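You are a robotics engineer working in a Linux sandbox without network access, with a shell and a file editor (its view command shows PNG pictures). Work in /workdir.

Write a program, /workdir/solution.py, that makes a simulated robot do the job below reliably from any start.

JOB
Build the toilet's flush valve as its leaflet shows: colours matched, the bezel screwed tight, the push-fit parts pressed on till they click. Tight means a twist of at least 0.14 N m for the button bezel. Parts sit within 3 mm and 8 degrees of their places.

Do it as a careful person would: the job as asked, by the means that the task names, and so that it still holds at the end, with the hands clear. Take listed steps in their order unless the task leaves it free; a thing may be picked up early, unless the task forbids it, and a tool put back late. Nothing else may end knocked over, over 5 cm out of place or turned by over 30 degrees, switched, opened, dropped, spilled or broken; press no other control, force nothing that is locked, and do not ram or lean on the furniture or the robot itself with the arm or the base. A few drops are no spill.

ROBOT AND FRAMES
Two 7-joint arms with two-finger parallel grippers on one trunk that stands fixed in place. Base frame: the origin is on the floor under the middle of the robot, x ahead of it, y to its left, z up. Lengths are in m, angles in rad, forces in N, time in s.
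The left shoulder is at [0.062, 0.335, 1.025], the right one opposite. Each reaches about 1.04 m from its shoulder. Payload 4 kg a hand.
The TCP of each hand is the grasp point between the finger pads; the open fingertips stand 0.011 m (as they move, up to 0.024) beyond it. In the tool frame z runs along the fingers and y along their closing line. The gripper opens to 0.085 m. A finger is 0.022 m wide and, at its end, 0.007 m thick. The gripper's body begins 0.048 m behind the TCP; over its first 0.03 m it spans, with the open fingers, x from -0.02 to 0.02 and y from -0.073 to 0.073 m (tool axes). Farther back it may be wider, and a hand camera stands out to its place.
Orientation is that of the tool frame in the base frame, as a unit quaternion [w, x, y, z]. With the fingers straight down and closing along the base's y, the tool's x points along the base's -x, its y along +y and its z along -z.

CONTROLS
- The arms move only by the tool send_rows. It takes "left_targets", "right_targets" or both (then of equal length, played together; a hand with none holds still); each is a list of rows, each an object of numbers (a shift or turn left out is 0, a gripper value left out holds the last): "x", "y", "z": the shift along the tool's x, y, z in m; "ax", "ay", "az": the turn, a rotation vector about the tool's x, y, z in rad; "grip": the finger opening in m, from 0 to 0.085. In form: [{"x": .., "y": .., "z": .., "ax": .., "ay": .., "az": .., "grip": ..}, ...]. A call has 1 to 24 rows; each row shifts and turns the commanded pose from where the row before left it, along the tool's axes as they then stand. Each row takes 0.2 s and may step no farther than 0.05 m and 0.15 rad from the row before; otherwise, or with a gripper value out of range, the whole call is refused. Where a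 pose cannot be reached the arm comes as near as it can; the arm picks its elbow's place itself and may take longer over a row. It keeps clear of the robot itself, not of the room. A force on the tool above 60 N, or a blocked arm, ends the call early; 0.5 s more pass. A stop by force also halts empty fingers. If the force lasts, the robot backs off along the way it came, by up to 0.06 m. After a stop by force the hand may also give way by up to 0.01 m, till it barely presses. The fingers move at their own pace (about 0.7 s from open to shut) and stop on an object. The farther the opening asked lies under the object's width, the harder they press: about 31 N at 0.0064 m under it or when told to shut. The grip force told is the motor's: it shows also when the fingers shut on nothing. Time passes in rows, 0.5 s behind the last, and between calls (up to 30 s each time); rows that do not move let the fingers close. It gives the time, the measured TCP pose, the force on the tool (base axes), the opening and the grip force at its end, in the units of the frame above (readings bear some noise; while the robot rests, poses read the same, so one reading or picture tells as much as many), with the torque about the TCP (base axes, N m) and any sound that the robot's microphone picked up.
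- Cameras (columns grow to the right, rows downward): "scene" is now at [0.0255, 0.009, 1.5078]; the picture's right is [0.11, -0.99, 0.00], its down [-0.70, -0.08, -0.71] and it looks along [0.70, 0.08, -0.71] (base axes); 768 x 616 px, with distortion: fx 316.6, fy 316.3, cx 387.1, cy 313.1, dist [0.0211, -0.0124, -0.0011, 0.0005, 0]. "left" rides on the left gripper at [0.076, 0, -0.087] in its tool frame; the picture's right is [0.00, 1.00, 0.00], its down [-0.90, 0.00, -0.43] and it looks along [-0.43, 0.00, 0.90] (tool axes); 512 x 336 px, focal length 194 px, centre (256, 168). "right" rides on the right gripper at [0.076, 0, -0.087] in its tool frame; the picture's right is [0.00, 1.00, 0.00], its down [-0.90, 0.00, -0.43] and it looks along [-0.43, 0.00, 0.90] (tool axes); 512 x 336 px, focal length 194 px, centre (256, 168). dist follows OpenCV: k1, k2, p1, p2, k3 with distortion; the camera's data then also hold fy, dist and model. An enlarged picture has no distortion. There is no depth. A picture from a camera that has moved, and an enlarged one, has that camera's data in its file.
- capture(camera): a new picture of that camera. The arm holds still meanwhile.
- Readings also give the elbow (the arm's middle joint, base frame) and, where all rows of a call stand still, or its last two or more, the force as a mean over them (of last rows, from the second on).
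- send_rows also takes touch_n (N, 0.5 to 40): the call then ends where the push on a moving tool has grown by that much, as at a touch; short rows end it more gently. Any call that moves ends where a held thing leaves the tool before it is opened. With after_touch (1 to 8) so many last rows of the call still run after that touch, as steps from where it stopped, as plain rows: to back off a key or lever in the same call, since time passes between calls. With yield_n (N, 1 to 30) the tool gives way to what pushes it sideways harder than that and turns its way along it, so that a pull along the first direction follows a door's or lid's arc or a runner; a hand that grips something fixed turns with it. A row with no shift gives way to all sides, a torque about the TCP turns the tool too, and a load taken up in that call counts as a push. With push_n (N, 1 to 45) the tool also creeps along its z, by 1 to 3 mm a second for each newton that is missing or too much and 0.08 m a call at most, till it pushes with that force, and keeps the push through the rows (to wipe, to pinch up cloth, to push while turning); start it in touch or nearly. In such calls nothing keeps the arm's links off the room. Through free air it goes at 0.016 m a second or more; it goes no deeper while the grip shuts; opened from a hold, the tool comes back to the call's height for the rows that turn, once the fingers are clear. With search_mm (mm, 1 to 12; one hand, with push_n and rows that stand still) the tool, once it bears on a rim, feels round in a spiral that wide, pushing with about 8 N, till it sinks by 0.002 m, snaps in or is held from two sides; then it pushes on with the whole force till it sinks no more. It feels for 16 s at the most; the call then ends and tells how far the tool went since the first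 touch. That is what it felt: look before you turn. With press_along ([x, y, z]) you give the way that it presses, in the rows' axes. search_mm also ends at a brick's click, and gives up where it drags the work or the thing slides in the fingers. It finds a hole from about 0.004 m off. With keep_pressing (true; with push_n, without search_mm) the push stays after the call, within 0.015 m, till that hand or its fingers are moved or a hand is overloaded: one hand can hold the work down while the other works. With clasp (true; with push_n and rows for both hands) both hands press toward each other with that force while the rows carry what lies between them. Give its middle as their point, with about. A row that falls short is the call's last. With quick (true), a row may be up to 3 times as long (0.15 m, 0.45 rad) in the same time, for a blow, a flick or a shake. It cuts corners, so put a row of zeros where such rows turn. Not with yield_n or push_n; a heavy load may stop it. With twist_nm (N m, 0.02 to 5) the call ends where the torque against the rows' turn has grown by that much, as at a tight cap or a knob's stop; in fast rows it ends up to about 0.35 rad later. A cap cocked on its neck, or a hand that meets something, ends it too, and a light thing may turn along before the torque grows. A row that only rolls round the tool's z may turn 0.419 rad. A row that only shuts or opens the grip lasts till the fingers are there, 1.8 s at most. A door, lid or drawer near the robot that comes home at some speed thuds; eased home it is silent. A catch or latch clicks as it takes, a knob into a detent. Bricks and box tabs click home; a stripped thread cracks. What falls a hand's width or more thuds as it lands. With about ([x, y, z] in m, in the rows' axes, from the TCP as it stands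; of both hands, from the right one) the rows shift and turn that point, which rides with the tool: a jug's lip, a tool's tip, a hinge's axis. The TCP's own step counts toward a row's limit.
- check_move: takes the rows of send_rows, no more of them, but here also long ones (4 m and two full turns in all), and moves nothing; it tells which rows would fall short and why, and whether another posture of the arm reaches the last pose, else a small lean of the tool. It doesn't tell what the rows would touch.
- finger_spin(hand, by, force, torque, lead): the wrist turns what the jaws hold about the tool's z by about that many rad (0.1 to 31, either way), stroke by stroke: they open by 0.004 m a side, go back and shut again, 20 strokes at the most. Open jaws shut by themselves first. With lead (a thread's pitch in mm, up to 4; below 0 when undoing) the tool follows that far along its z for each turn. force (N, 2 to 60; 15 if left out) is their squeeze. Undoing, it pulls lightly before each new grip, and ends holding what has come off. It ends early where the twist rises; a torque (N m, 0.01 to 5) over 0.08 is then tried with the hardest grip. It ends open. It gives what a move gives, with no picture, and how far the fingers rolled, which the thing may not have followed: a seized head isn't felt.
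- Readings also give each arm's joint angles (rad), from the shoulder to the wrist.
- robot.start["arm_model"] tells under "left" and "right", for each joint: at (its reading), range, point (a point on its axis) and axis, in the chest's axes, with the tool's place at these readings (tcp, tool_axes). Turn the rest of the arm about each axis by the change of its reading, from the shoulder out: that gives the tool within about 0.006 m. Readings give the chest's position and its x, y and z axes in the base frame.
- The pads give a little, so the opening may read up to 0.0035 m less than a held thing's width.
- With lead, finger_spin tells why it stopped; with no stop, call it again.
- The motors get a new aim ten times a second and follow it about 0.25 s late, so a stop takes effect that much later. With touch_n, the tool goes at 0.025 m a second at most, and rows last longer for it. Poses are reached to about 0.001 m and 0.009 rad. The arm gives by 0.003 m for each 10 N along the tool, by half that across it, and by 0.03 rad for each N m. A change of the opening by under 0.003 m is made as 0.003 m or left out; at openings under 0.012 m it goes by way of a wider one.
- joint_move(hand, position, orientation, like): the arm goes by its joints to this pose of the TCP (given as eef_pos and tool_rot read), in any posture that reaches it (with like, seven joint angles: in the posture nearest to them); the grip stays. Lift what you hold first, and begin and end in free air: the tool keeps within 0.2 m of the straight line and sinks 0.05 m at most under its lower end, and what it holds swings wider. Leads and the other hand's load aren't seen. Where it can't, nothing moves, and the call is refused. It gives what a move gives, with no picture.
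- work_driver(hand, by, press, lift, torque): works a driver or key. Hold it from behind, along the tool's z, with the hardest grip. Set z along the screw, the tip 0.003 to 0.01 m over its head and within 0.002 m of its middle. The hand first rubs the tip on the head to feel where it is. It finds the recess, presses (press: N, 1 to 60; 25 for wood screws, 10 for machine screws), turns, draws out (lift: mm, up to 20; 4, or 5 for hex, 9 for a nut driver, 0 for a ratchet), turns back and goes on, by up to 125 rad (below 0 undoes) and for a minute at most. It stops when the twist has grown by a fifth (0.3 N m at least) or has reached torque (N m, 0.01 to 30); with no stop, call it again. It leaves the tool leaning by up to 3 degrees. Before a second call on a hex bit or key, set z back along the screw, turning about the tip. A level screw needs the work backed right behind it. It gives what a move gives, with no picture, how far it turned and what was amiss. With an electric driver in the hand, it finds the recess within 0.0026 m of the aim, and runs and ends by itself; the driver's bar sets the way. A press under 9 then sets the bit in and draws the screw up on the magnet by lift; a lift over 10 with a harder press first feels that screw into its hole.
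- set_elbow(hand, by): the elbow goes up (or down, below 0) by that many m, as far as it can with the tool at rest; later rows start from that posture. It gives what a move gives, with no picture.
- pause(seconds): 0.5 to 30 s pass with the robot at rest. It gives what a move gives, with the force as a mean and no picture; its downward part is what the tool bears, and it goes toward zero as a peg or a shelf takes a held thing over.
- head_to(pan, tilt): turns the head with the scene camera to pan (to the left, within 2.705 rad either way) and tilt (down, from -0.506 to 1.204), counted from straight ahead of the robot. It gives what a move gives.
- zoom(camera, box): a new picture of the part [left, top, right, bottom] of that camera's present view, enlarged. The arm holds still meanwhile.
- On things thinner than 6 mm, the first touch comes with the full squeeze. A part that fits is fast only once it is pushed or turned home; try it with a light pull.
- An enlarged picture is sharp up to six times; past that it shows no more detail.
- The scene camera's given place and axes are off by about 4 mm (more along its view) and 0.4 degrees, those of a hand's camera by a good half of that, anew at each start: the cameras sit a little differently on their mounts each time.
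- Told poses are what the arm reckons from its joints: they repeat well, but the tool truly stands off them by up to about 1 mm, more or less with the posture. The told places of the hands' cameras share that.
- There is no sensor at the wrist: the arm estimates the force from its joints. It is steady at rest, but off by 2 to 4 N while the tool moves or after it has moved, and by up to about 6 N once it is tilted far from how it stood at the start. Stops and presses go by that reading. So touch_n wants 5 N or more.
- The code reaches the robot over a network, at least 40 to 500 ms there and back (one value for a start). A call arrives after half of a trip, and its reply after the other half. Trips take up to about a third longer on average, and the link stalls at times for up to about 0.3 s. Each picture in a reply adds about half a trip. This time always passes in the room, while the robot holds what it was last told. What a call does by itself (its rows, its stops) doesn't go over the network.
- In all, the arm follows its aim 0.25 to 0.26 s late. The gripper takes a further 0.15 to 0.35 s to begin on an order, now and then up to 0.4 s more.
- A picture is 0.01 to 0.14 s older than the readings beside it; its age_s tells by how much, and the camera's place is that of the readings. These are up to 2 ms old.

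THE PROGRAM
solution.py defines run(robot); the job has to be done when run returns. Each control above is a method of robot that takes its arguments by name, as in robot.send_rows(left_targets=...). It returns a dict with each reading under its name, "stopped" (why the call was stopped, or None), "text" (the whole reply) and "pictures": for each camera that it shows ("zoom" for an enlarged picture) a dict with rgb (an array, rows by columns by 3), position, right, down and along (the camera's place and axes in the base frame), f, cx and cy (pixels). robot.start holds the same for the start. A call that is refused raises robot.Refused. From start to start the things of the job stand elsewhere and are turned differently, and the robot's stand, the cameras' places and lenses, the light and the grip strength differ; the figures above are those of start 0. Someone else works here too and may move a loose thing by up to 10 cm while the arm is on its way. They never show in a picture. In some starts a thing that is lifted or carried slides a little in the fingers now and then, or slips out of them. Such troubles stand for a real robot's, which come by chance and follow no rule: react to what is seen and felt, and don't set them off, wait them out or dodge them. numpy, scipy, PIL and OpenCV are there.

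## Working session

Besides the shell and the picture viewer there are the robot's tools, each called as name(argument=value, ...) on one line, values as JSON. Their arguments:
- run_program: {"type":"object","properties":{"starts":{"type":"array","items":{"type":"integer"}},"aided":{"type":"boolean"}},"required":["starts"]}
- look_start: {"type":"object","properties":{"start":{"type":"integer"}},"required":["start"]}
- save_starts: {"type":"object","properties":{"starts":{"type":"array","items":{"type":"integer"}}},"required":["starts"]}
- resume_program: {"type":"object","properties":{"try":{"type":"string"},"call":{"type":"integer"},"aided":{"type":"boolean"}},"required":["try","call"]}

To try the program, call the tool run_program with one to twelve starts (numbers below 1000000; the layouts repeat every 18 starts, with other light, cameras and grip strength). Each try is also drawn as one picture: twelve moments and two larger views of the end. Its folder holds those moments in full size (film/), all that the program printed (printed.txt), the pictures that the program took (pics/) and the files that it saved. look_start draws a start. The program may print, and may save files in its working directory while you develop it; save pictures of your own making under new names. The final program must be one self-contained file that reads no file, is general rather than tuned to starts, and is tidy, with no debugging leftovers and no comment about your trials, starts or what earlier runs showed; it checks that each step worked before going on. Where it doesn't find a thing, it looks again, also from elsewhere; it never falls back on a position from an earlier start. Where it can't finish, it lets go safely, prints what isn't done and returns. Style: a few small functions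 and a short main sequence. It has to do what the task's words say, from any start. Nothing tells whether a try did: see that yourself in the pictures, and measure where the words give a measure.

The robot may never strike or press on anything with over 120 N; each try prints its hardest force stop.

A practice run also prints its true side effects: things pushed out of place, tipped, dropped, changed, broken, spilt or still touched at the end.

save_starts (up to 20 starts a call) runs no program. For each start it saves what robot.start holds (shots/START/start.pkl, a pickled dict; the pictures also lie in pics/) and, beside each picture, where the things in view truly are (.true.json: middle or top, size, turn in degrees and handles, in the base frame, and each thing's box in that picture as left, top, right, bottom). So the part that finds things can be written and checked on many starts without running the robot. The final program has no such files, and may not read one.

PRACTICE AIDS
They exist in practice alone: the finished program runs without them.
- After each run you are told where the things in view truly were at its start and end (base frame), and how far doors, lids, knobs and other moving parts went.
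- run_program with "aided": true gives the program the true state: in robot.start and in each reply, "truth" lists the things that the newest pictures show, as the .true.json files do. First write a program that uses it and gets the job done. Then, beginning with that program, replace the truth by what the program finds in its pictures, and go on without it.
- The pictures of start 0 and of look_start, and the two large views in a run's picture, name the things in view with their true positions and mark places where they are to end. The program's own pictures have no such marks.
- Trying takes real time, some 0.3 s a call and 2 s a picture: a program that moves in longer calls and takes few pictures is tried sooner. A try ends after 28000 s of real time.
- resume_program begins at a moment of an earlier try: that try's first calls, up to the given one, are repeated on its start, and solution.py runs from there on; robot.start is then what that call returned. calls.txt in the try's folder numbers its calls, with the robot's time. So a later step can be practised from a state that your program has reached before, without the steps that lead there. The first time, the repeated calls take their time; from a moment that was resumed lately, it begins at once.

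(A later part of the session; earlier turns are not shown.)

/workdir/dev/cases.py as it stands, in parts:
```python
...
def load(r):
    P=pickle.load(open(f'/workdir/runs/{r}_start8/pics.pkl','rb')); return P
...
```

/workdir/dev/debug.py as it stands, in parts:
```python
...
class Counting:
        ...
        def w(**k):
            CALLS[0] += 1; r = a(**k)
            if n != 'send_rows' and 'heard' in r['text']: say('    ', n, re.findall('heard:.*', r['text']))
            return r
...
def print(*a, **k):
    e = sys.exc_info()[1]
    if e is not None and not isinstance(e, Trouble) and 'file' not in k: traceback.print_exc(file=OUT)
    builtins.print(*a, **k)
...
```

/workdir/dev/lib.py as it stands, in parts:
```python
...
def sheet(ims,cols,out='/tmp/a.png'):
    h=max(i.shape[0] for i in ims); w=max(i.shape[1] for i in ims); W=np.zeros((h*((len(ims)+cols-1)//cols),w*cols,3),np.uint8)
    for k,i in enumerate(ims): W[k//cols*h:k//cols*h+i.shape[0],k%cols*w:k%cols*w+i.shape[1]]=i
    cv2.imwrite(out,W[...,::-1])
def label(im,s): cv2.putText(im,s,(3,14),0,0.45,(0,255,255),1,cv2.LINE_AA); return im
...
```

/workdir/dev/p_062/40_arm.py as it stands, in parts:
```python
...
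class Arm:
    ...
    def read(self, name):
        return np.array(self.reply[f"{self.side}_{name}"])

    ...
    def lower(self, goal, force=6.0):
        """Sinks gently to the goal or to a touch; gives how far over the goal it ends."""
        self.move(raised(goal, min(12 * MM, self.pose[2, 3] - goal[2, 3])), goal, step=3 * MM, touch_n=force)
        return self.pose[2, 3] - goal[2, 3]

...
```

```bash
cd /workdir; /tmp/lg.sh 039_start4 "== tube" XXXX 200 | grep -v "unwind\|see_jig\|plan"; echo ------; /tmp/lg.sh 048_start42 "== funnel" XXXX 300 | grep -v "unwind\|see_jig\|plan"; cat dev/p/27_find.py dev/p/30_hand.py
```

```text
== tube call 1494 cpu 628
 pic378 look_over tube 0.60 moved [ 0.3 -0.2 -0. ] err[ 0.8 0.6 -0. ] tilt 88.5/90
 pic379 look_over tube 0.69 moved [-0.1 0. -0. ] err[ 0.7 0.6 -0. ] tilt 88.7/90
 [1509] t2385 cross<travel z117.6 w17.6 f[ 0.1 0. -0.7] stopped in row 6 (left hand): the held thing left the tool
 TROUBLE 1509 ['check_grip', 'cross', 'travel'] the fingers do not hold it
 pic399 see_seated tube 0.11 moved [ 0.7 -0.3 -0.1] err[-139.3 -282.7 62.6] tilt 3.4/90
 TROUBLE 1578 ['see_seated', 'inspect', 'inspect'] it does not show on its seat
 pic401 see_seated tube 0.15 moved [-0.2 -0. -0.1] err[-140.3 -283.1 62.6] tilt 4.4/90
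 TROUBLE 1583 ['see_seated', 'inspect', 'inspect'] it does not show on its seat
 pic403 see_seated tube 0.07 moved [-0.2 1. 9.3] err[-140.2 -282. 72. ] tilt 8.5/90
 TROUBLE 1588 ['see_seated', 'inspect', 'inspect'] it does not show on its seat
 TROUBLE 1588 ['inspect', 'inspect', 'look_again'] it is not on the jig
 stock err[ 1.2 -0.7 0.7] tilt 0.0/0 yaw 85.1/85.0 ['tube err[ 0.1 1. -0.1] tilt 89.9/90']
== tube call 1588 cpu 690
 pic404 look_over tube 0.83 moved [ 0.2 -0.5 -0. ] err[ 0.3 0.5 -0.1] tilt 89.8/90
 pic405 look_over tube 0.79 moved [-0.1 0.1 -0. ] err[ 0.1 0.6 -0.1] tilt 89.9/90
 pic406 see_load tube 0.70 moved [ 0.7 -0.4 -0.1] err[ 0.6 -0.1 -1.1] tilt 0.8/180
 pic408 see_load tube 0.57 moved [ 0.2 -1.2 -0.5] err[ 0.4 -0.8 -1.7] tilt 2.5/179
 pic408 line_up jig 0.48 moved [-0.1 2.6 -0. ] err[1.2 3.7 0.7] tilt 0.0/0 yaw 85.1/85.0
 slide_on seated z107.5 aim[ 1.49 -1.14 -0. ] mouth 16
 [1615] t2568 lower<slide_on T10 z122.3 w28.8 f[ 1.7 -3. 0. ] TOUCH row 6
 [1620] t2572 lower<slide_on T10 z122.1 w28.8 f[ 1.6 -1.7 0. ] TOUCH row 5
 [1625] t2577 lower<slide_on T10 z122.4 w28.8 f[ 0.7 -2.1 0.9] TOUCH row 5
 [1630] t2582 lower<slide_on T10 z122.3 w28.8 f[ 1.4 -1.9 0.4] TOUCH row 5
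 [1635] t2587 lower<slide_on T10 z122.3 w28.8 f[ 0.7 -1.3 -0.8] TOUCH row 5
 [1640] t2592 lower<slide_on T10 z122.2 w28.8 f[ 0.6 -2.1 0.2] TOUCH row 5
 [1645] t2597 lower<slide_on T10 z122.0 w28.8 f[ 1. -2.3 1. ] TOUCH row 5
 in: False off [ 1. -1. 20.3]
 pic409 see_load tube 0.71 moved [-0.5 0.8 0.1] err[ 0.6 -0.8 -1.2] tilt 1.9/177
 pic411 see_load tube 0.47 moved [ 0.7 -0.5 0.1] err[ 0.2 -0.8 -1.9] tilt 1.1/179
 pic411 line_up jig 0.42 moved [ 1.6 1.3 -0. ] err[2. 4.6 0.7] tilt 0.0/0 yaw 85.7/85.0
 slide_on seated z107.1 aim[ 1.5 -1.15 -0. ] mouth 16
 [1659] t2614 lower<slide_on T10 z122.0 w28.8 f[ 2.3 -0.6 0.8] TOUCH row 5
 [1664] t2619 lower<slide_on T10 z121.9 w28.8 f[ 3.3 -2.9 0.3] TOUCH row 6
 [1669] t2624 lower<slide_on T10 z121.9 w28.8 f[ 2.7 -2.1 1.2] TOUCH row 5
 [1674] t2629 lower<slide_on T10 z121.9 w28.8 f[ 1.3 -0.4 0.8] TOUCH row 6
 [1679] t2634 lower<slide_on T10 z121.6 w28.8 f[ 3.2 -1. 1.3] TOUCH row 5
 [1684] t2639 lower<slide_on T10 z121.7 w28.8 f[2.5 0.1 1.3] TOUCH row 5
 [1689] t2644 lower<slide_on T10 z122.1 w28.8 f[ 1.9 -0.5 0.6] TOUCH row 5
 in: False off [ 1. -1.5 20.3]
 pic412 see_load tube 0.70 moved [-0.4 0.5 0.1] err[-0.4 -0.6 -1.2] tilt 1.0/178
 pic414 see_load tube 0.52 moved [ 0.1 -0.5 -0.1] err[ 0.5 -1. -1.6] tilt 1.3/178
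 pic414 line_up jig 0.46 moved [-0.7 -0.5 0. ] err[1.6 3.8 0.7] tilt 0.0/0 yaw 85.4/85.0
 slide_on seated z107.2 aim[ 1.49 -1.15 -0. ] mouth 16
 [1703] t2660 lower<slide_on T10 z121.7 w28.8 f[ 1.8 -2.3 1.1] TOUCH row 5
 [1708] t2666 lower<slide_on T10 z122.0 w28.8 f[ 2.5 -0.7 0.3] TOUCH row 6
 [1713] t2670 lower<slide_on T10 z122.0 w28.8 f[ 1.3 -3.3 0.3] TOUCH row 5
 [1718] t2675 lower<slide_on T10 z121.7 w28.8 f[ 2. -2.3 1.1] TOUCH row 6
 [1723] t2680 lower<slide_on T10 z122.1 w28.8 f[ 2.1 -2.1 0.8] TOUCH row 5
 [1728] t2685 lower<slide_on T10 z122.3 w28.8 f[ 1.6 -2.5 -0.4] TOUCH row 5
 [1733] t2690 lower<slide_on T10 z122.2 w28.8 f[ 2.2 -2.4 0. ] TOUCH row 6
 in: False off [ 1.1 -0.7 20. ]
 TROUBLE 1734 ['put', 'fetch', 'do'] it does not go on
 [1739] t2710 lower<set_down T6.0 z81.6 w28.8 f[-2.7 0.3 0.5] 
 pic434 see_seated tube 0.24 moved [ 0. -0.9 3.9] err[ 15.2 -223.1 30.6] tilt 2.9/180
 TROUBLE 1808 ['see_seated', 'inspect', 'inspect'] it does not show on its seat
 pic436 see_seated tube 0.10 moved [-0.1 -0.2 -0.1] err[ 16.9 -223.1 26.6] tilt 3.6/180
 TROUBLE 1813 ['see_seated', 'inspect', 'inspect'] it does not show on its seat
 pic438 see_seated tube 0.08 moved [0.9 1.4 6.1] err[ 17.5 -221.5 32.8] tilt 5.7/180
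 TROUBLE 1818 ['see_seated', 'inspect', 'inspect'] it does not show on its seat
 TROUBLE 1818 ['inspect', 'inspect', 'look_again'] it is not on the jig
 stock err[2. 2.4 0.7] tilt 0.0/0 yaw 85.2/85.0 []
== tube call 1818 cpu 746
 pic439 look_over tube 0.62 moved [ 0.1 0. -0. ] err[0.4 0.6 0.7] tilt 0.0/180
 pic440 look_over tube 0.78 moved [-0.3 -0.1 -0. ] err[0.1 0.5 0.7] tilt 0.0/180
 pic441 see_load tube 0.60 moved [ 0.3 -0.1 -0. ] err[0.3 0.3 0.1] tilt 2.7/177
 pic443 see_load tube 0.60 moved [ 0. -0. -0.] err[0.8 0.1 0.2] tilt 0.1/180
 pic443 line_up jig 0.32 moved [ 0. -1.8 0. ] err[1.9 1. 0.7] tilt 0.0/0 yaw 85.5/85.0
 slide_on seated z98.0 aim[0.97 0.15 0. ] mouth 16
 [1844] t2886 lower<slide_on T10 z99.1 w28.8 f[-3.8 -2.4 5.6] 
 in: True off [ 0.1 -0.8 1.1]
 [1845] t2888 press<press_in_grip T14 z97.8 w28.8 f[-3.7 -3.1 0.5] heard: snap | TOUCH row 7
 pic445 see_seated tube 0.33 moved [ 0.5 0.5 11.5] err[ 3.7 7.9 11.2] tilt 0.9/180
 TROUBLE 1852 ['see_seated', 'inspect', 'inspect'] it does not show on its seat
 pic447 see_seated tube 0.68 moved [-0.7 -1.2 0. ] err[ 1.1 0.3 -0.3] tilt 0.3/180
 rise 0.0
== funnel call 1857 cpu 756
 pic448 look_over funnel 0.88 moved [-0.3 -0.5 -0. ] err[ 1.4 -0.2 0.2] tilt 0.0/0
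 pic449 look_over funnel 0.90 moved [-0.1 -0.3 -0. ] err[ 1.3 -0.5 0.2] tilt 0.0/0
 pic450 see_load funnel 0.88 moved [-0.4 0. -0. ] err[ 1. -0.6 0.3] tilt 0.4/0
 pic452 see_load funnel 0.85 moved [ 0.1 -0. -0. ] err[ 1.2 -0.4 -0.3] tilt 0.3/0
 pic452 line_up tube 0.63 moved [-1.1 -1.5 0. ] err[ 1.1 -0.1 -0.3] tilt 0.0/180
 slide_on seated z157.0 aim[-0.96 0.45 0. ] mouth 10
 [1884] t2948 lower<slide_on T10 z155.1 w42.0 f[ 1. -0.4 0.2] 
 in: True off [ 0.1 0.5 -1.9]
 [1885] t2950 press<press_in_grip T14 z155.3 w42.0 f[-0.8 -1.1 0.7] TOUCH row 7
 [1886] t2953 press<press_in_grip T21 z152.2 w42.0 f[ 1.3 -0.6 -0.3] heard: pop | TOUCH row 11
 [1887] t2957 press<press_in_grip T28 z131.9 w41.6 f[-2.8 -2.5 19. ] heard: snap
 [1888] t2958 press<press_in_grip z132.8 w28.4 f[ 0.7 -1.3 -1.2] heard: pop | stopped in row 1 (left hand): the held thing left the tool
 pic454 see_seated funnel 0.25 moved [ 0.6 -1.3 3.1] err[-0.4 0.5 -1.7] tilt 0.4/11
 TROUBLE 1895 ['see_seated', 'inspect', 'inspect'] it does not show on its seat
 pic456 see_seated funnel 0.31 moved [ 0.2 -1.9 5.5] err[-0.4 0.1 0.7] tilt 3.3/11
 TROUBLE 1900 ['see_seated', 'inspect', 'inspect'] it does not show on its seat
 pic458 see_seated funnel 0.52 moved [ 1. -1.6 6.7] err[0.8 0.9 1.9] tilt 11.6/11
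 rise 6.7
 [1909] t2983 lower<press_on_top T6.0 z180.2 w32.3 f[ 0.8 -0.8 2.4] 
 [1910] t2986 press<press_on_top T20.4 z171.3 w29.3 f[ 1.8 -2.9 2.8] TOUCH row 14
 [1911] t2990 press<press_on_top T27.200000000000003 z164.9 w33.2 f[2.2 0.4 1.6] TOUCH row 14
 [1912] t2994 press<press_on_top T34 z163.5 w33.6 f[-0.7 1.3 3.4] TOUCH row 15
 pic460 see_seated funnel 0.32 moved [-1.1 0.1 0.7] err[ 1.5 0.5 -2.1] tilt 0.6/11
 TROUBLE 1918 ['see_seated', 'inspect', 'inspect'] it does not show on its seat
 pic462 see_seated funnel 0.41 moved [-1. 0.2 -0.2] err[ 1.4 0.7 -3. ] tilt 2.6/11
 TROUBLE 1923 ['see_seated', 'inspect', 'inspect'] it does not show on its seat
 pic464 see_seated funnel 0.72 moved [-0.5 -1.6 3.5] err[ 2.2 -0.6 0.7] tilt 10.7/11
 rise 3.5
 TROUBLE 1928 ['do', 'do', 'persist'] it is not down on its seat
 pic484 see_seated funnel 0.34 moved [0.6 0.7 5. ] err[3. 1.8 2.2] tilt 1.0/11
 TROUBLE 1997 ['see_seated', 'inspect', 'inspect'] it does not show on its seat
 pic486 see_seated funnel 0.46 moved [-0.8 0.4 -0. ] err[ 1.7 1.5 -2.8] tilt 4.8/11
 rise -0.0
 stock err[1.8 1.8 0.7] tilt 0.0/0 yaw 85.3/85.0 []
== funnel call 2002 cpu 808
 pic488 see_seated funnel 0.32 moved [0.6 0.6 5. ] err[3.1 1.4 2.2] tilt 0.9/11
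 TROUBLE 2007 ['see_seated', 'inspect', 'inspect'] it does not show on its seat
 pic490 see_seated funnel 0.30 moved [-1.3 -0.4 0.6] err[ 1.1 0.8 -2.2] tilt 1.9/11
 TROUBLE 2012 ['see_seated', 'inspect', 'inspect'] it does not show on its seat
 pic492 see_seated funnel 0.53 moved [-0.3 -0.7 -0.2] err[ 2.8 0.7 -3. ] tilt 10.1/11
 rise -0.2
 [2021] t3167 lower<press_on_top T6.0 z172.8 w33.2 f[ 1.2 -2.1 0.7] 
 [2022] t3170 press<press_on_top T20.4 z170.2 w36.0 f[-0.5 -1.6 1.5] TOUCH row 11
 [2023] t3173 press<press_on_top T27.200000000000003 z169.3 w28.4 f[ 3.8 -0.4 3.1] heard: snap | TOUCH row 15
 pic494 see_seated funnel 0.76 moved [-0.3 -0.7 -1. ] err[ 0.6 -1.4 1.2] tilt 0.1/0
 rise -1.0
------
== funnel call 804 cpu 195
 pic166 look_over funnel 0.87 moved [-0.2 0.7 0. ] err[-1.8 -1.1 -0.7] tilt 0.0/0
 pic167 look_over funnel 0.83 moved [0.2 0.3 0. ] err[-1.7 -0.8 -0.7] tilt 0.0/0
 pic168 see_load funnel 0.84 moved [-0.6 -0.3 0.2] err[-2.6 -1.2 -0.8] tilt 13.4/13
 pic170 see_load funnel 0.84 moved [0. 0.1 0. ] err[-1.8 -1.2 -1.2] tilt 0.0/0
 pic170 line_up tube 0.78 moved [-0.3 0.6 0. ] err[-1.8 -1.2 -1.2] tilt 0.0/180
 slide_on seated z162.2 aim[ 0.1 0.6 -0.01] mouth 10
 [831] t1277 lower<slide_on T10 z160.5 w42.0 f[-0.8 1.5 0.6] 
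 in: True off [ 0.5 -0.6 -1.7]
 [842] PRESS press_in_grip 4(-1,2)z-0.4 7(-2,2)z-0.5 10(-2,3)z-0.5 12(-3,2)z-0.5 15(-2,2)z-0.6 18(-3,2)z-0.7 20(-2,2)z-1.9 22(-3,2)z-3.2 20(-2,1)z-6.7 20(1,2)z-10.3 2(-2,1)z-10.4
 pic172 see_seated funnel 0.75 moved [-0.4 0.1 -0.2] err[-1.9 -0.1 1.1] tilt 0.2/0
 rise -0.2
 [853] t1299 lower<press_on_top T6.0 z175.8 w32.8 f[-1.5 1.5 4.7] 
 [862] PRESS press_on_top 8(-3,2)z-0.2 11(-3,2)z-0.3 14(-3,2)z-0.4 17(-2,1)z-0.4 20(-3,2)z-0.5 23(-4,2)z-0.8 26(-6,-2)z-0.7 22(-1,-9)z-6.8 4(-2,1)z-5.7
 pic174 see_seated funnel 0.75 moved [ 0.6 -0.2 -0.2] err[-2.1 -1.9 1.1] tilt 0.3/0
 rise -0.2

    def find_standing(self, shapes, floor, yaws, rise):
        guesses = [Thing(shapes, frame(UP * floor, turn(UP * yaw))) for yaw in np.radians(yaws)]
        likely, thing = self.find(guesses, [4, 4, rise, 0, 0, 4])
        if likely < 0.05:
            raise Trouble("the jig and the trays are not all to be seen")
        return thing

    def find_part(self, name, floor, taken):
        """Looks for a part upright first, then on its side or upside down. Gives its likeness and the part."""
        headings, spin, best = np.arange(0, 360, 10), 10 * (name == "head"), (0, None)
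        upright = [(way, 0, rise) for way in (headings if spin else [0]) for rise in (1, 4, 8, 13, 18, 30)]
        lying = [(way, 90, rise) for way in headings for rise in (2, 8, 15, 30)]
        inverted = [(0, 180, rise) for rise in (1, 4, 8, 15, 30)]
        askew = [(way, lean, 2) for way in headings for lean in (30, 60, 75, 105, 120)]
        for poses, turns, credit in (upright, [0, 0, spin], 1.15), (lying, [9, 9, 9], 1), \
                (inverted, [0, 0, 0], 0.9), (askew, [9, 9, 9], 0.9):
            guesses = [resting(SHAPES[name], turn(UP * np.radians(way)) @ turn([0, np.radians(lean), 0]),
                               floor + rise * MM) for way, lean, rise in poses]
            likely, part = self.find(guesses, [3, 3, 4, *turns], taken)
            best = max(best, (likely * credit, part), key=first)
            if best[0] > 0.5:
                break
        return best

    def right_way_round(self, name, part):
        """Settles which end is the top, where the outline does not tell."""
        if name == "cage" and tilt(part.pose) > 1:
            views = self.best_views(part)
            return max(part, part.flipped(), key=lambda way: likeness(Thing(CAGE_WINDOWS, way.pose), views, [part]))
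        return part.flipped() if name in EITHER_WAY_UP and part.pose[:3, 2] @ [-0.5, 0, 1] < 0 else part


def resting(shapes, axes, floor):
    thing = Thing(shapes, frame(axes=axes))
    return thing.at(shifted(thing.pose, UP * (floor - thing.cloud().min(0)[2]) - thing.middle * [1, 1, 0]))


# ------------------------------------------------------------------------------------ the hand

def fingertip(opening):
    """How far the fingertips stand beyond the TCP."""
    return np.sqrt(0.0568 ** 2 - (opening / 2 - 0.00544) ** 2) - 0.032


def hand_blocks(opening):
    """The hand at that opening, in the tool frame."""
    y, z = opening / 2 / MM, fingertip(opening) / MM
    middle = (y + 25 + 62) / 2
    finger = [((-11, y, z - 38), (11, y + 7.5, z)), ((-8, y + 7, z - 44), (8, y + 13.5, z - 6)),
              ((-14, y, z - 52), (14, y + 20, z - 36)), ((-14, y + 15, z - 60), (14, max(y + 33, middle - 6), z - 41)),
              ((-14, y + 19, z - 76), (14, max(y + 31, middle + 7), z - 56)), ((-14, 30, z - 103), (14, 70, z - 74)),
              ((-19, min(y + 1, y / 2 + 8), z - 70), (19, y + 13, z - 52))]
    mirrored = [((x0, -y1, z0), (x1, -y0, z1)) for (x0, y0, z0), (x1, y1, z1) in finger]
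    body = [((-19, -32, -102), (19, 32, -48)), ((-38, -24, -200), (38, 24, -100)), ((-26, -38, -200), (26, 38, -100)),
            ((-53, -18, -121), (-30, 18, -81)), ((60, -14, -120), (100, 14, -90)), ((30, -47, -167), (81, 47, -135)),
            ((-45, -45, -360), (45, 45, -200))]
    return [Block(None, *corners) for corners in finger + mirrored + body]


def hand_cloud(width, opening):
    """Points on the hand, all the way from that opening till it grips that width."""
    pads = [block.skin(4 * MM)[0] for block in hand_blocks(width)[0:14:7]]
    rest = [block.skin(5 * MM if block.high[2] > -0.02 else 11 * MM) for block in hand_blocks(opening)]
    grown = [points + out * 3 * MM * (points[:, 2:] < -0.025) for points, out in rest]
    return np.concatenate(pads + grown).astype(np.float32)


@dataclass
class Grasp:
    """The tool's pose in a part's frame, the width that it grips and how poor a hold that is."""
    tool: np.ndarray
    width: float
    flaw: float


@cache
def grasps(name):
    """All sound ways to hold a part, with the closing line across its axis."""
    body, found = Thing(SHAPES[name], frame()).cloud(2 * MM), []
    for rank, (bottom, top, width) in enumerate(GRIPS[name]):
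        tip, blocks = fingertip(width * MM), hand_blocks((width + 2) * MM)
        band = np.outer(np.arange(bottom + 0.25, top, 0.5) * MM, UP)
        for lean in np.arange(-2.4, 2.41, 0.15):
            corner = np.clip(-np.sin(lean) / 0.55, -1, 1)
            heights = np.linspace(bottom - 2, top - 3, 7) + 5 * (abs(lean) > 1.6)
            on_pad = [(8 * corner, 2), (7 * corner, 4.5), (0, 9), (-7 * corner, 2.5)]
            for (x, back), height in itertools.product(on_pad, heights):
                tool = frame(UP * height * MM - aim(0, lean) @ [x * MM, 0, tip - back * MM], aim(0, lean))
                x, _, z = local(tool, band).T
                depth = np.min([11 * MM - abs(x), tip - z, z - tip + 34 * MM], 0)
                held = 0.5 * ramp(depth, 0, 3 * MM).sum()
                inside = local(tool, body)
                inside = np.concatenate([inside, inside[inside[:, 2] < -0.01] - 5 * MM * UP])
                if held >= 3.5 and not any(block.holds(inside).any() for block in blocks):
                    found.append(Grasp(tool, width * MM, 3 * rank + 6 * max(0, 1 - held / min(top - bottom, 16)) ** 2))
    return found
```

```bash
cd /workdir; cat > solution.py <<'EOF'
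import numpy as np
from scipy.spatial.transform import Rotation
def run(robot):
    r = robot.start
    def up(r, d):
        R = Rotation.from_quat(np.roll(r['left_tool_rot'], -1)).as_matrix()
        v = R.T @ [0, 0, d]
        return robot.send_rows(left_targets=[dict(x=v[0], y=v[1], z=v[2])])
    for d in [0.003] * 14:
        r = up(r, d)
        T = {t['name']: t for t in r.get('truth') or []}
        print(round(r['left_eef_pos'][2], 4), np.round(r['left_ft_force'], 1), r['left_width'], [l for l in r['text'].split('\n') if 'heard' in l], r['stopped'], [T[n]['centre'] for n in ('overflow funnel', 'overflow tube') if n in T])
    r = robot.capture(camera='left')
    print([t for t in r['truth'] if 'overflow' in t['name']])
EOF
```

```text
(no output)
```

resume_program(try="066_start17070", call=850, aided=true)

```text
start 17070: the program ran to its end; ended at 1475 s after 15 calls; force stops 0; side effects: fv funnel is still touched; picture: runs/067_start17070/film.png
truly, at the start (base frame, m): flush valve outlet middle [0.658, 0.196, 0.876], turned 16.0 degrees; seal washer middle [0.636, 0.383, 0.843], turned -90.0 degrees; lift piston middle [0.718, 0.471, 0.873], turned -20.0 degrees; blue float middle [0.698, -0.189, 0.854], turned 163.0 degrees; blue push rod middle [0.594, -0.132, 0.852], turned 132.0 degrees; green float middle [0.695, -0.033, 0.843], turned -99.0 degrees; green push rod middle [0.696, -0.314, 0.852], turned 92.0 degrees; valve cage middle [0.738, 0.553, 0.882], turned -90.0 degrees; valve head middle [0.636, 0.553, 0.849], turned -90.0 degrees; button bezel middle [0.636, 0.468, 0.841], turned -90.0 degrees; overflow tube middle [0.721, 0.356, 0.846], turned 92.0 degrees; overflow funnel middle [0.724, -0.098,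 0.85], turned -90.0 degrees; float stop middle [0.67, -0.084, 0.838], turned 95.0 degrees; float stop middle [0.596, -0.035, 0.834], turned 88.0 degrees; large flush button middle [0.667, -0.277, 0.842], turned -127.0 degrees; small flush button middle [0.578, -0.2, 0.842], turned -78.0 degrees
truly, at the end (base frame, m): flush valve outlet middle [0.658, 0.195, 0.876], turned 16.0 degrees; lift piston middle [0.658, 0.195, 0.904], turned -25.0 degrees; blue float middle [0.582, 0.203, 0.88], turned -108.0 degrees; green float middle [0.598, 0.149, 0.873], turned -114.0 degrees; valve cage middle [0.658, 0.195, 0.908], turned -96.0 degrees; valve head middle [0.658, 0.195, 0.967], turned 12.0 degrees; button bezel middle [0.658, 0.195, 0.979], turned -100.0 degrees; overflow tube middle [0.734, 0.217, 0.906], turned 106.0 degrees; overflow funnel middle [0.732, 0.217, 0.984], turned -28.0 degrees; float stop middle [0.583, 0.203, 0.923], turned 106.0 degrees; float stop middle [0.598, 0.149, 0.923], turned 56.0 degrees; large flush button middle [0.648, 0.192, 0.994], turned -31.0 degrees; small flush button middle [0.671, 0.198, 0.994], turned -21.0 degrees; reading glasses middle [0.86, 0.2, 0.849], turned -78.0 degrees; silver ring middle [0.83, 0.06, 0.832], turned -90.0 degrees; measuring jug middle [0.89, 0.42, 0.9], turned 110.0 degrees
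0.9869 [-2.7 -1.1 14.9] 0.0413 [] None [[0.735, 0.217, 0.959], [0.735, 0.217, 0.906]]
0.9869 [-1.6 -1.9 12. ] 0.0413 [] None [[0.735, 0.217, 0.959], [0.735, 0.217, 0.906]]
0.9869 [-0.6 -2.7  9.8] 0.0413 [] None [[0.735, 0.217, 0.959], [0.735, 0.217, 0.906]]
0.9869 [ 0.  -1.9  6.8] 0.0413 [] None [[0.735, 0.217, 0.959], [0.735, 0.217, 0.906]]
0.9868 [-1.2 -0.9  3.4] 0.0413 ['heard: pop'] None [[0.734, 0.217, 0.959], [0.734, 0.217, 0.906]]
0.9872 [-1.1 -1.5  1.6] 0.0413 [] None [[0.733, 0.217, 0.959], [0.734, 0.217, 0.906]]
0.99 [-0.6 -1.9  0.5] 0.0413 [] None [[0.732, 0.217, 0.962], [0.734, 0.217, 0.906]]
0.9936 [-1.8 -1.4  0.2] 0.0413 [] None [[0.732, 0.217, 0.966], [0.734, 0.217, 0.906]]
0.9964 [-1.  -1.3 -0.2] 0.0413 [] None [[0.732, 0.217, 0.969], [0.734, 0.217, 0.906]]
1.0 [-1.6 -0.2  0.9] 0.0413 [] None [[0.733, 0.217, 0.972], [0.734, 0.217, 0.906]]
1.0029 [-2.9 -1.8  1. ] 0.0413 [] None [[0.732, 0.217, 0.975], [0.734, 0.217, 0.906]]
1.006 [-0.5 -1.2  0.6] 0.0413 [] None [[0.732, 0.217, 0.978], [0.734, 0.217, 0.906]]
1.0087 [-1.2 -1.   0.3] 0.0413 [] None [[0.732, 0.217, 0.981], [0.734, 0.217, 0.906]]
1.0117 [-1.4 -1.1  0.6] 0.0413 [] None [[0.732, 0.217, 0.984], [0.734, 0.217, 0.906]]
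[{'name': 'overflow tube', 'centre': [0.734, 0.217, 0.906], 'size': [0.028, 0.028, 0.095], 'yaw': 106.0, 'tilt': 179, 'foot_top_z': [0.858, 0.953]}, {'name': 'overflow funnel', 'centre': [0.732, 0.217, 0.984], 'size': [0.041, 0.041, 0.036], 'yaw': -28.0, 'tilt': 0, 'foot_top_z': [0.966, 1.002]}]
```

```bash
cd /workdir; cat > /tmp/k.py <<'EOF'
exec(open('/workdir/dev/lib.py').read())
ims=[]
for r,ids in ('066_start17070',[161,162,163,164,165,167,169,174]),('066_start22115',None):
    L=pickle.load(open(f'/workdir/runs/{r}/pics.pkl','rb'))
    ids=ids or [i for i,d in enumerate(L) if d['tag']=='tube' and any(f[0]=='tube' for f in d['fits'])][:4]
    for i in ids:
        d=L[i]; t=[t for t in d['truth'] if t['name']=='overflow tube']
        ims.append(label(cv2.resize(cv2.imdecode(d['rgb'],1),(533,350)),f"{r[9:]} {i} {t[0]['tilt']} {t[0]['yaw']}"))
sheet(ims,3)
EOF
OMP_NUM_THREADS=1 python /tmp/k.py
```

```text
(no output)
```

View /tmp/a.png

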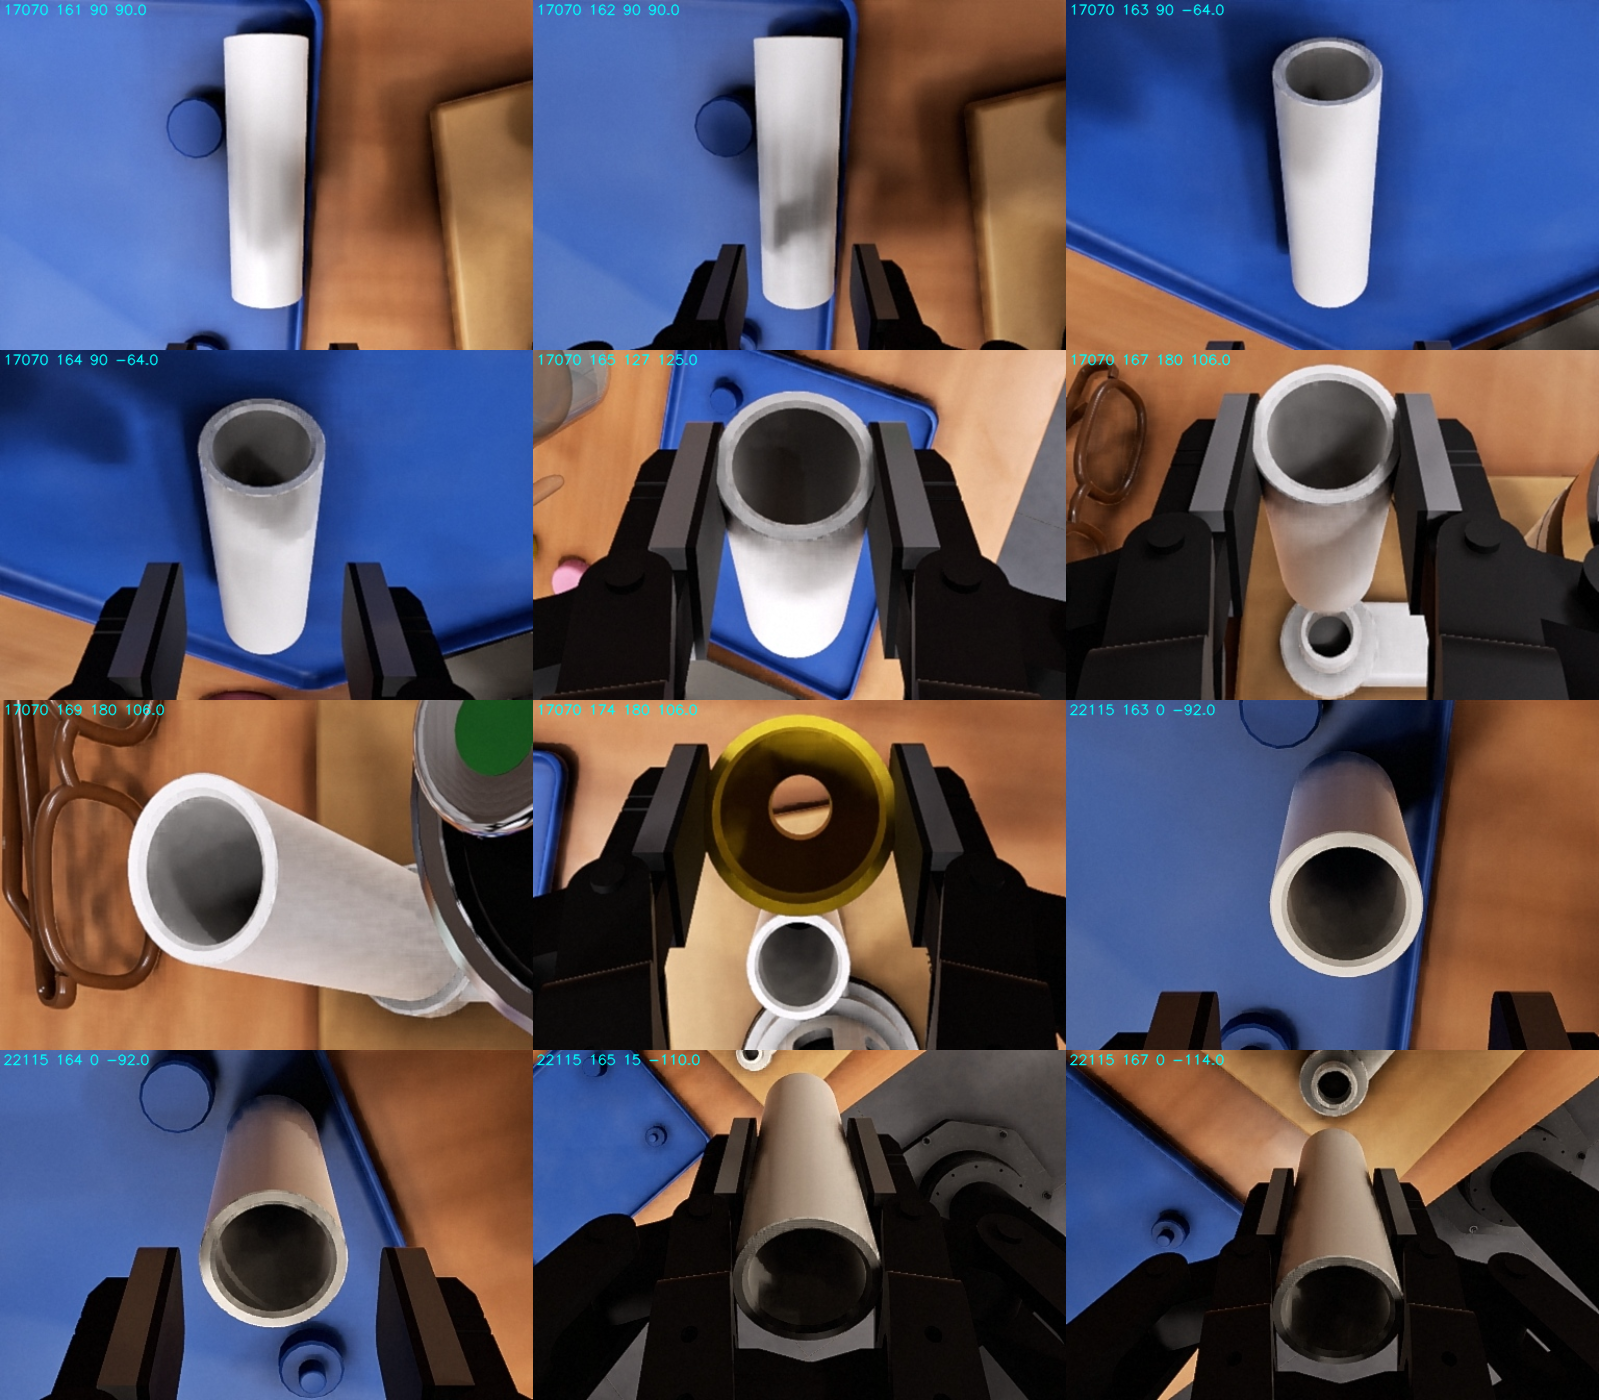

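```bash
cd /workdir; grep -ho "heard: [a-z, ]*" runs/*/log.txt | sort | uniq -c | sort -rn | head; python - <<'EOF'
import glob,re
for f in sorted(glob.glob('/workdir/runs/0[456]*/log.txt')):
    s=open(f).read(); parts=re.split(r'^== ',s,flags=re.M)[1:]; net={}
    for p in parts:
        n=p.split(' call')[0]; q=p.lower()
        net[n]=net.get(n,'')+''.join(x[0] for x in re.findall('snap|pop|click',q))+('T' if 'press press_on_top' in q else '')
    bad={n:v for n,v in net.items() if v!=('s' if n in('cage','head','tube','funnel') or 'button' in n or 'stop' in n else '') and not (n=='bezel' and v.count('s')==v.count('p'))}
    if bad: print(f.split('/')[3],bad)
EOF
cat > solution.py <<'EOF'
import numpy as np
from scipy.spatial.transform import Rotation
def run(robot):
    r = robot.start
    def up(r, d):
        R = Rotation.from_quat(np.roll(r['left_tool_rot'], -1)).as_matrix()
        v = R.T @ [0, 0, d]
        return robot.send_rows(left_targets=[dict(x=v[0], y=v[1], z=v[2])])
    for d in [0.003] * 16:
        r = up(r, d)
        T = {t['name']: t for t in r.get('truth') or []}
        print(round(r['left_eef_pos'][2], 4), np.round(r['left_ft_force'], 1), r['left_width'], [l for l in r['text'].split('\n') if 'heard' in l], r['stopped'], [(T[n]['centre'], T[n]['tilt']) for n in ('flush valve outlet', 'overflow tube') if n in T])
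EOF
```

```text
     72 heard: snap 
     52 heard: snap
     38 heard: pop
     12 heard: pop 
      1 heard: snap, snap 
041_start10 {'head': 'sT'}
041_start17 {'head': 'sT'}
047_start29 {'head': 'sT'}
048_start21 {'head': 'sT'}
048_start42 {'funnel': 'T'}
050_start33 {'stop of the blue float': ''}
050_start84 {'green float': 'TTTTTTT'}
054_start103 {'head': 'sT'}
066_start17070 {'funnel': 'TT'}
```

resume_program(try="066_start17070", call=810, aided=true)

```text
start 17070: the program ran to its end; ended at 1410 s after 16 calls; force stops 0; side effects: fv tube is still touched; picture: runs/068_start17070/film.png
truly, at the start (base frame, m): flush valve outlet middle [0.658, 0.196, 0.876], turned 16.0 degrees; seal washer middle [0.636, 0.383, 0.843], turned -90.0 degrees; lift piston middle [0.718, 0.471, 0.873], turned -20.0 degrees; blue float middle [0.698, -0.189, 0.854], turned 163.0 degrees; blue push rod middle [0.594, -0.132, 0.852], turned 132.0 degrees; green float middle [0.695, -0.033, 0.843], turned -99.0 degrees; green push rod middle [0.696, -0.314, 0.852], turned 92.0 degrees; valve cage middle [0.738, 0.553, 0.882], turned -90.0 degrees; valve head middle [0.636, 0.553, 0.849], turned -90.0 degrees; button bezel middle [0.636, 0.468, 0.841], turned -90.0 degrees; overflow tube middle [0.721, 0.356, 0.846], turned 92.0 degrees; overflow funnel middle [0.724, -0.098, 0.85], turned -90.0 degrees; float stop middle [0.67, -0.084, 0.838], turned 95.0 degrees; float stop middle [0.596, -0.035, 0.834], turned 88.0 degrees; large flush button middle [0.667, -0.277, 0.842], turned -127.0 degrees; small flush button middle [0.578, -0.2, 0.842], turned -78.0 degrees
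truly, at the end (base frame, m): flush valve outlet middle [0.66, 0.194, 0.917], turned 17.0 degrees; lift piston middle [0.66, 0.194, 0.945], turned -24.0 degrees; blue float middle [0.585, 0.2, 0.919], turned -107.0 degrees; blue push rod middle [0.648, 0.19, 1.017], turned 118.0 degrees; green float middle [0.601, 0.147, 0.912], turned -113.0 degrees; green push rod middle [0.671, 0.196, 1.017], turned 153.0 degrees; valve cage middle [0.659, 0.194, 0.949], turned -95.0 degrees; valve head middle [0.658, 0.193, 1.008], turned 14.0 degrees; button bezel middle [0.657, 0.193, 1.02], turned -99.0 degrees; overflow tube middle [0.736, 0.217, 0.949], turned 107.0 degrees; overflow funnel middle [0.724, -0.098, 0.85], turned -90.0 degrees; float stop middle [0.584, 0.2, 0.961], turned 107.0 degrees; float stop middle [0.6, 0.146, 0.962], turned 57.0 degrees; large flush button middle [0.648, 0.19, 1.035], turned -29.0 degrees; small flush button middle [0.67, 0.196, 1.036], turned -20.0 degrees; reading glasses middle [0.86, 0.2, 0.849], turned -78.0 degrees
0.9527 [-2.2  0.2  1.6] 0.028 [] None [([0.658, 0.195, 0.876], 0), ([0.735, 0.217, 0.906], 180)]
0.9528 [-1.3 -0.7 -3.3] 0.028 [] None [([0.658, 0.195, 0.876], 0), ([0.735, 0.217, 0.906], 180)]
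0.9548 [-2.8 -0.8 -7.7] 0.028 [] None [([0.658, 0.195, 0.878], 1), ([0.735, 0.217, 0.907], 179)]
0.9581 [-0.9 -1.4 -9.8] 0.028 [] None [([0.66, 0.196, 0.88], 2), ([0.737, 0.217, 0.911], 179)]
0.9612 [ -1.9   0.  -11.4] 0.0285 [] None [([0.661, 0.195, 0.881], 2), ([0.737, 0.217, 0.914], 178)]
0.9637 [ -1.3  -0.4 -10.2] 0.0285 [] None [([0.662, 0.195, 0.883], 3), ([0.737, 0.217, 0.916], 178)]
0.9684 [ -0.9   1.  -10.7] 0.0285 [] None [([0.661, 0.195, 0.889], 2), ([0.737, 0.217, 0.921], 178)]
0.9728 [-2.2 -0.7 -9.4] 0.0285 [] None [([0.66, 0.195, 0.894], 2), ([0.736, 0.217, 0.925], 179)]
0.9758 [ -1.4  -0.8 -10.6] 0.0285 [] None [([0.66, 0.194, 0.897], 2), ([0.736, 0.217, 0.928], 179)]
0.979 [-1.1  0.4 -9.9] 0.0285 [] None [([0.66, 0.194, 0.9], 2), ([0.736, 0.217, 0.931], 179)]
0.9817 [ -0.9   0.1 -11.9] 0.0285 [] None [([0.66, 0.194, 0.903], 2), ([0.736, 0.216, 0.934], 179)]
0.9847 [ -1.1   0.7 -11.9] 0.0285 [] None [([0.66, 0.194, 0.906], 2), ([0.736, 0.217, 0.937], 178)]
0.9874 [ -1.2  -0.5 -11.3] 0.0285 [] None [([0.66, 0.194, 0.908], 2), ([0.736, 0.217, 0.94], 178)]
0.9911 [ -2.2   0.  -10.5] 0.0285 [] None [([0.66, 0.194, 0.912], 2), ([0.736, 0.217, 0.943], 179)]
0.9937 [ -2.1  -0.3 -10.6] 0.0285 [] None [([0.66, 0.193, 0.915], 2), ([0.736, 0.216, 0.946], 178)]
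0.9965 [ -2.1   0.1 -10.4] 0.0285 [] None [([0.66, 0.194, 0.917], 2), ([0.736, 0.217, 0.949], 178)]
```

```bash
cd /workdir; cat > /tmp/exp_head.py <<'EOF'
import numpy as np
from scipy.spatial.transform import Rotation
class X:
    def __init__(s, robot): s.robot, s.r = robot, robot.start
    def go(s, shift=(0, 0, 0), rot=(0, 0, 0), about=None, n=1, tag=''):
        r = s.r; R = Rotation.from_quat(np.roll(r['left_tool_rot'], -1)).as_matrix()
        v = R.T @ np.array(shift, float) / n; w = R.T @ np.radians(rot) / n
        k = {} if about is None else dict(about=(R.T @ (np.array(about) - r['left_eef_pos'])).tolist())
        s.r = r = s.robot.send_rows(left_targets=[dict(x=v[0], y=v[1], z=v[2], ax=w[0], ay=w[1], az=w[2])] * n, **k)
        T = {t['name']: t for t in r.get('truth') or []}
        h = [l for l in r['text'].split('\n') if 'heard' in l]
        print(tag, round(r['left_eef_pos'][2], 4), np.round(r['left_ft_force'], 0), np.round(r['left_wrist_torque'], 1), h or '', r['stopped'] or '', *[(T[n]['centre'], T[n]['tilt'], T[n]['yaw']) for n in ('flush valve outlet', 'overflow tube') if n in T])
        return bool(h)
EOF
cat /tmp/exp_head.py > solution.py; cat >> solution.py <<'EOF'
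def run(robot):
    x = X(robot); foot = [0.735, 0.217, 0.866]
    x.go((0, 0, 0.006), tag='up')
    for a in (-10, 10):
        if x.go(rot=(0, 0, a), about=foot, n=2, tag=f'twist{a}'): return
    for amp in 1.5, 3:
        for ax in (1, 0, 0), (0, 1, 0):
            for k in 1, -2, 1:
                if x.go(rot=np.array(ax) * amp * k, about=foot, n=2, tag=f'rock{amp}{ax}{k}'): return
EOF
```

```text
(no output)
```

resume_program(try="066_start17070", call=810, aided=true)

```text
start 17070: the program ran to its end; ended at 1410 s after 15 calls; force stops 0; side effects: fv tube is still touched; picture: runs/069_start17070/film.png
truly, at the start (base frame, m): flush valve outlet middle [0.658, 0.196, 0.876], turned 16.0 degrees; seal washer middle [0.636, 0.383, 0.843], turned -90.0 degrees; lift piston middle [0.718, 0.471, 0.873], turned -20.0 degrees; blue float middle [0.698, -0.189, 0.854], turned 163.0 degrees; blue push rod middle [0.594, -0.132, 0.852], turned 132.0 degrees; green float middle [0.695, -0.033, 0.843], turned -99.0 degrees; green push rod middle [0.696, -0.314, 0.852], turned 92.0 degrees; valve cage middle [0.738, 0.553, 0.882], turned -90.0 degrees; valve head middle [0.636, 0.553, 0.849], turned -90.0 degrees; button bezel middle [0.636, 0.468, 0.841], turned -90.0 degrees; overflow tube middle [0.721, 0.356, 0.846], turned 92.0 degrees; overflow funnel middle [0.724, -0.098, 0.85], turned -90.0 degrees; float stop middle [0.67, -0.084, 0.838], turned 95.0 degrees; float stop middle [0.596, -0.035, 0.834], turned 88.0 degrees; large flush button middle [0.667, -0.277, 0.842], turned -127.0 degrees; small flush button middle [0.578, -0.2, 0.842], turned -78.0 degrees
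truly, at the end (base frame, m): flush valve outlet middle [0.658, 0.2, 0.877], turned 14.0 degrees; lift piston middle [0.659, 0.2, 0.904], turned -27.0 degrees; blue float middle [0.583, 0.21, 0.88], turned -110.0 degrees; green float middle [0.597, 0.156, 0.873], turned -116.0 degrees; valve cage middle [0.658, 0.2, 0.908], turned -98.0 degrees; valve head middle [0.658, 0.2, 0.967], turned 10.0 degrees; button bezel middle [0.658, 0.2, 0.979], turned -102.0 degrees; overflow tube middle [0.736, 0.219, 0.906], turned 105.0 degrees; overflow funnel middle [0.724, -0.098, 0.85], turned -90.0 degrees; float stop middle [0.583, 0.211, 0.923], turned 104.0 degrees; float stop middle [0.597, 0.156, 0.923], turned 53.0 degrees; large flush button middle [0.649, 0.198, 0.994], turned -33.0 degrees; small flush button middle [0.672, 0.202, 0.994], turned -23.0 degrees; reading glasses middle [0.86, 0.2, 0.849], turned -78.0 degrees; silver ring middle [0.83, 0.06, 0.832], turned -90.0 degrees; measuring jug middle [0.89, 0.42, 0.9], turned 110.0 degrees
up 0.9528 [-1. -0. -3.] [-0.4 -0.6  0.2]   ([0.658, 0.195, 0.876], 0, 16.0) ([0.735, 0.217, 0.906], 180, 106.0)
twist-10 0.9535 [-1. -2. -4.] [-0.1 -0.3  0.4]   ([0.657, 0.199, 0.877], 0, 12.0) ([0.736, 0.215, 0.906], 180, 98.0)
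twist10 0.9537 [-3.  3. -4.] [-0.1 -0.5  0. ]   ([0.657, 0.2, 0.877], 1, 14.0) ([0.735, 0.218, 0.906], 179, 103.0)
rock1.5(1, 0, 0)1 0.9544 [ 2.  1. -4.] [-0.6 -0.2 -0.1]   ([0.658, 0.199, 0.878], 1, 13.0) ([0.736, 0.216, 0.907], 179, 104.0)
rock1.5(1, 0, 0)-2 0.954 [-1. -2. -5.] [ 0.3 -0.6  0.2]   ([0.657, 0.2, 0.878], 1, 13.0) ([0.735, 0.218, 0.907], 179, 104.0)
rock1.5(1, 0, 0)1 0.9531 [ 2. -0. -5.] [-0.2 -0.2 -0. ]   ([0.658, 0.2, 0.877], 0, 13.0) ([0.736, 0.218, 0.906], 180, 104.0)
rock1.5(0, 1, 0)1 0.9532 [-2.  2. -7.] [ 0.  -0.8  0.1]   ([0.659, 0.199, 0.877], 0, 13.0) ([0.737, 0.218, 0.906], 180, 104.0)
rock1.5(0, 1, 0)-2 0.9558 [ 3.  0. -2.] [-0.1 -0.   0.4]   ([0.658, 0.199, 0.878], 1, 13.0) ([0.735, 0.217, 0.909], 179, 105.0)
rock1.5(0, 1, 0)1 0.9536 [ 1.  0. -6.] [-0.3 -0.5  0.2]   ([0.658, 0.2, 0.877], 0, 13.0) ([0.736, 0.218, 0.906], 180, 105.0)
rock3(1, 0, 0)1 0.9563 [ 1.  3. -3.] [-0.5 -0.2  0.1]   ([0.658, 0.198, 0.879], 1, 13.0) ([0.736, 0.215, 0.908], 178, 105.0)
rock3(1, 0, 0)-2 0.9542 [ 1. -2. -2.] [ 0.1 -0.5  0. ]   ([0.658, 0.2, 0.878], 2, 13.0) ([0.736, 0.218, 0.907], 178, 105.0)
rock3(1, 0, 0)1 0.9534 [ 2. -0. -4.] [-0.2 -0.4  0.2]   ([0.658, 0.2, 0.877], 0, 14.0) ([0.736, 0.219, 0.906], 180, 105.0)
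rock3(0, 1, 0)1 0.9539 [-6.  2. -3.] [ 0.1 -1.   0.2]   ([0.659, 0.201, 0.878], 1, 14.0) ([0.737, 0.22, 0.906], 179, 105.0)
rock3(0, 1, 0)-2 0.9577 [6. 1. 0.] [-0.2  0.1  0.2]   ([0.658, 0.2, 0.879], 1, 14.0) ([0.735, 0.219, 0.91], 178, 105.0)
rock3(0, 1, 0)1 0.9531 [ 1.  1. -4.] [-0.2 -0.4  0.1]   ([0.658, 0.2, 0.877], 0, 14.0) ([0.736, 0.219, 0.906], 180, 105.0)
```

```bash
cd /workdir; sed "s/'flush valve outlet', 'overflow tube'/'overflow tube', 'overflow funnel'/" /tmp/exp_head.py > solution.py; cat >> solution.py <<'EOF'
def run(robot):
    x = X(robot)
    for cycle in range(3):
        for _ in range(4): x.go((0, 0, 0.006), n=2, tag='up')
        x.go((0, 0, 0.006), n=2, tag='UP')
        for _ in range(5): x.go((0, 0, -0.006), n=2, tag='down')
EOF
```

```text
(no output)
```

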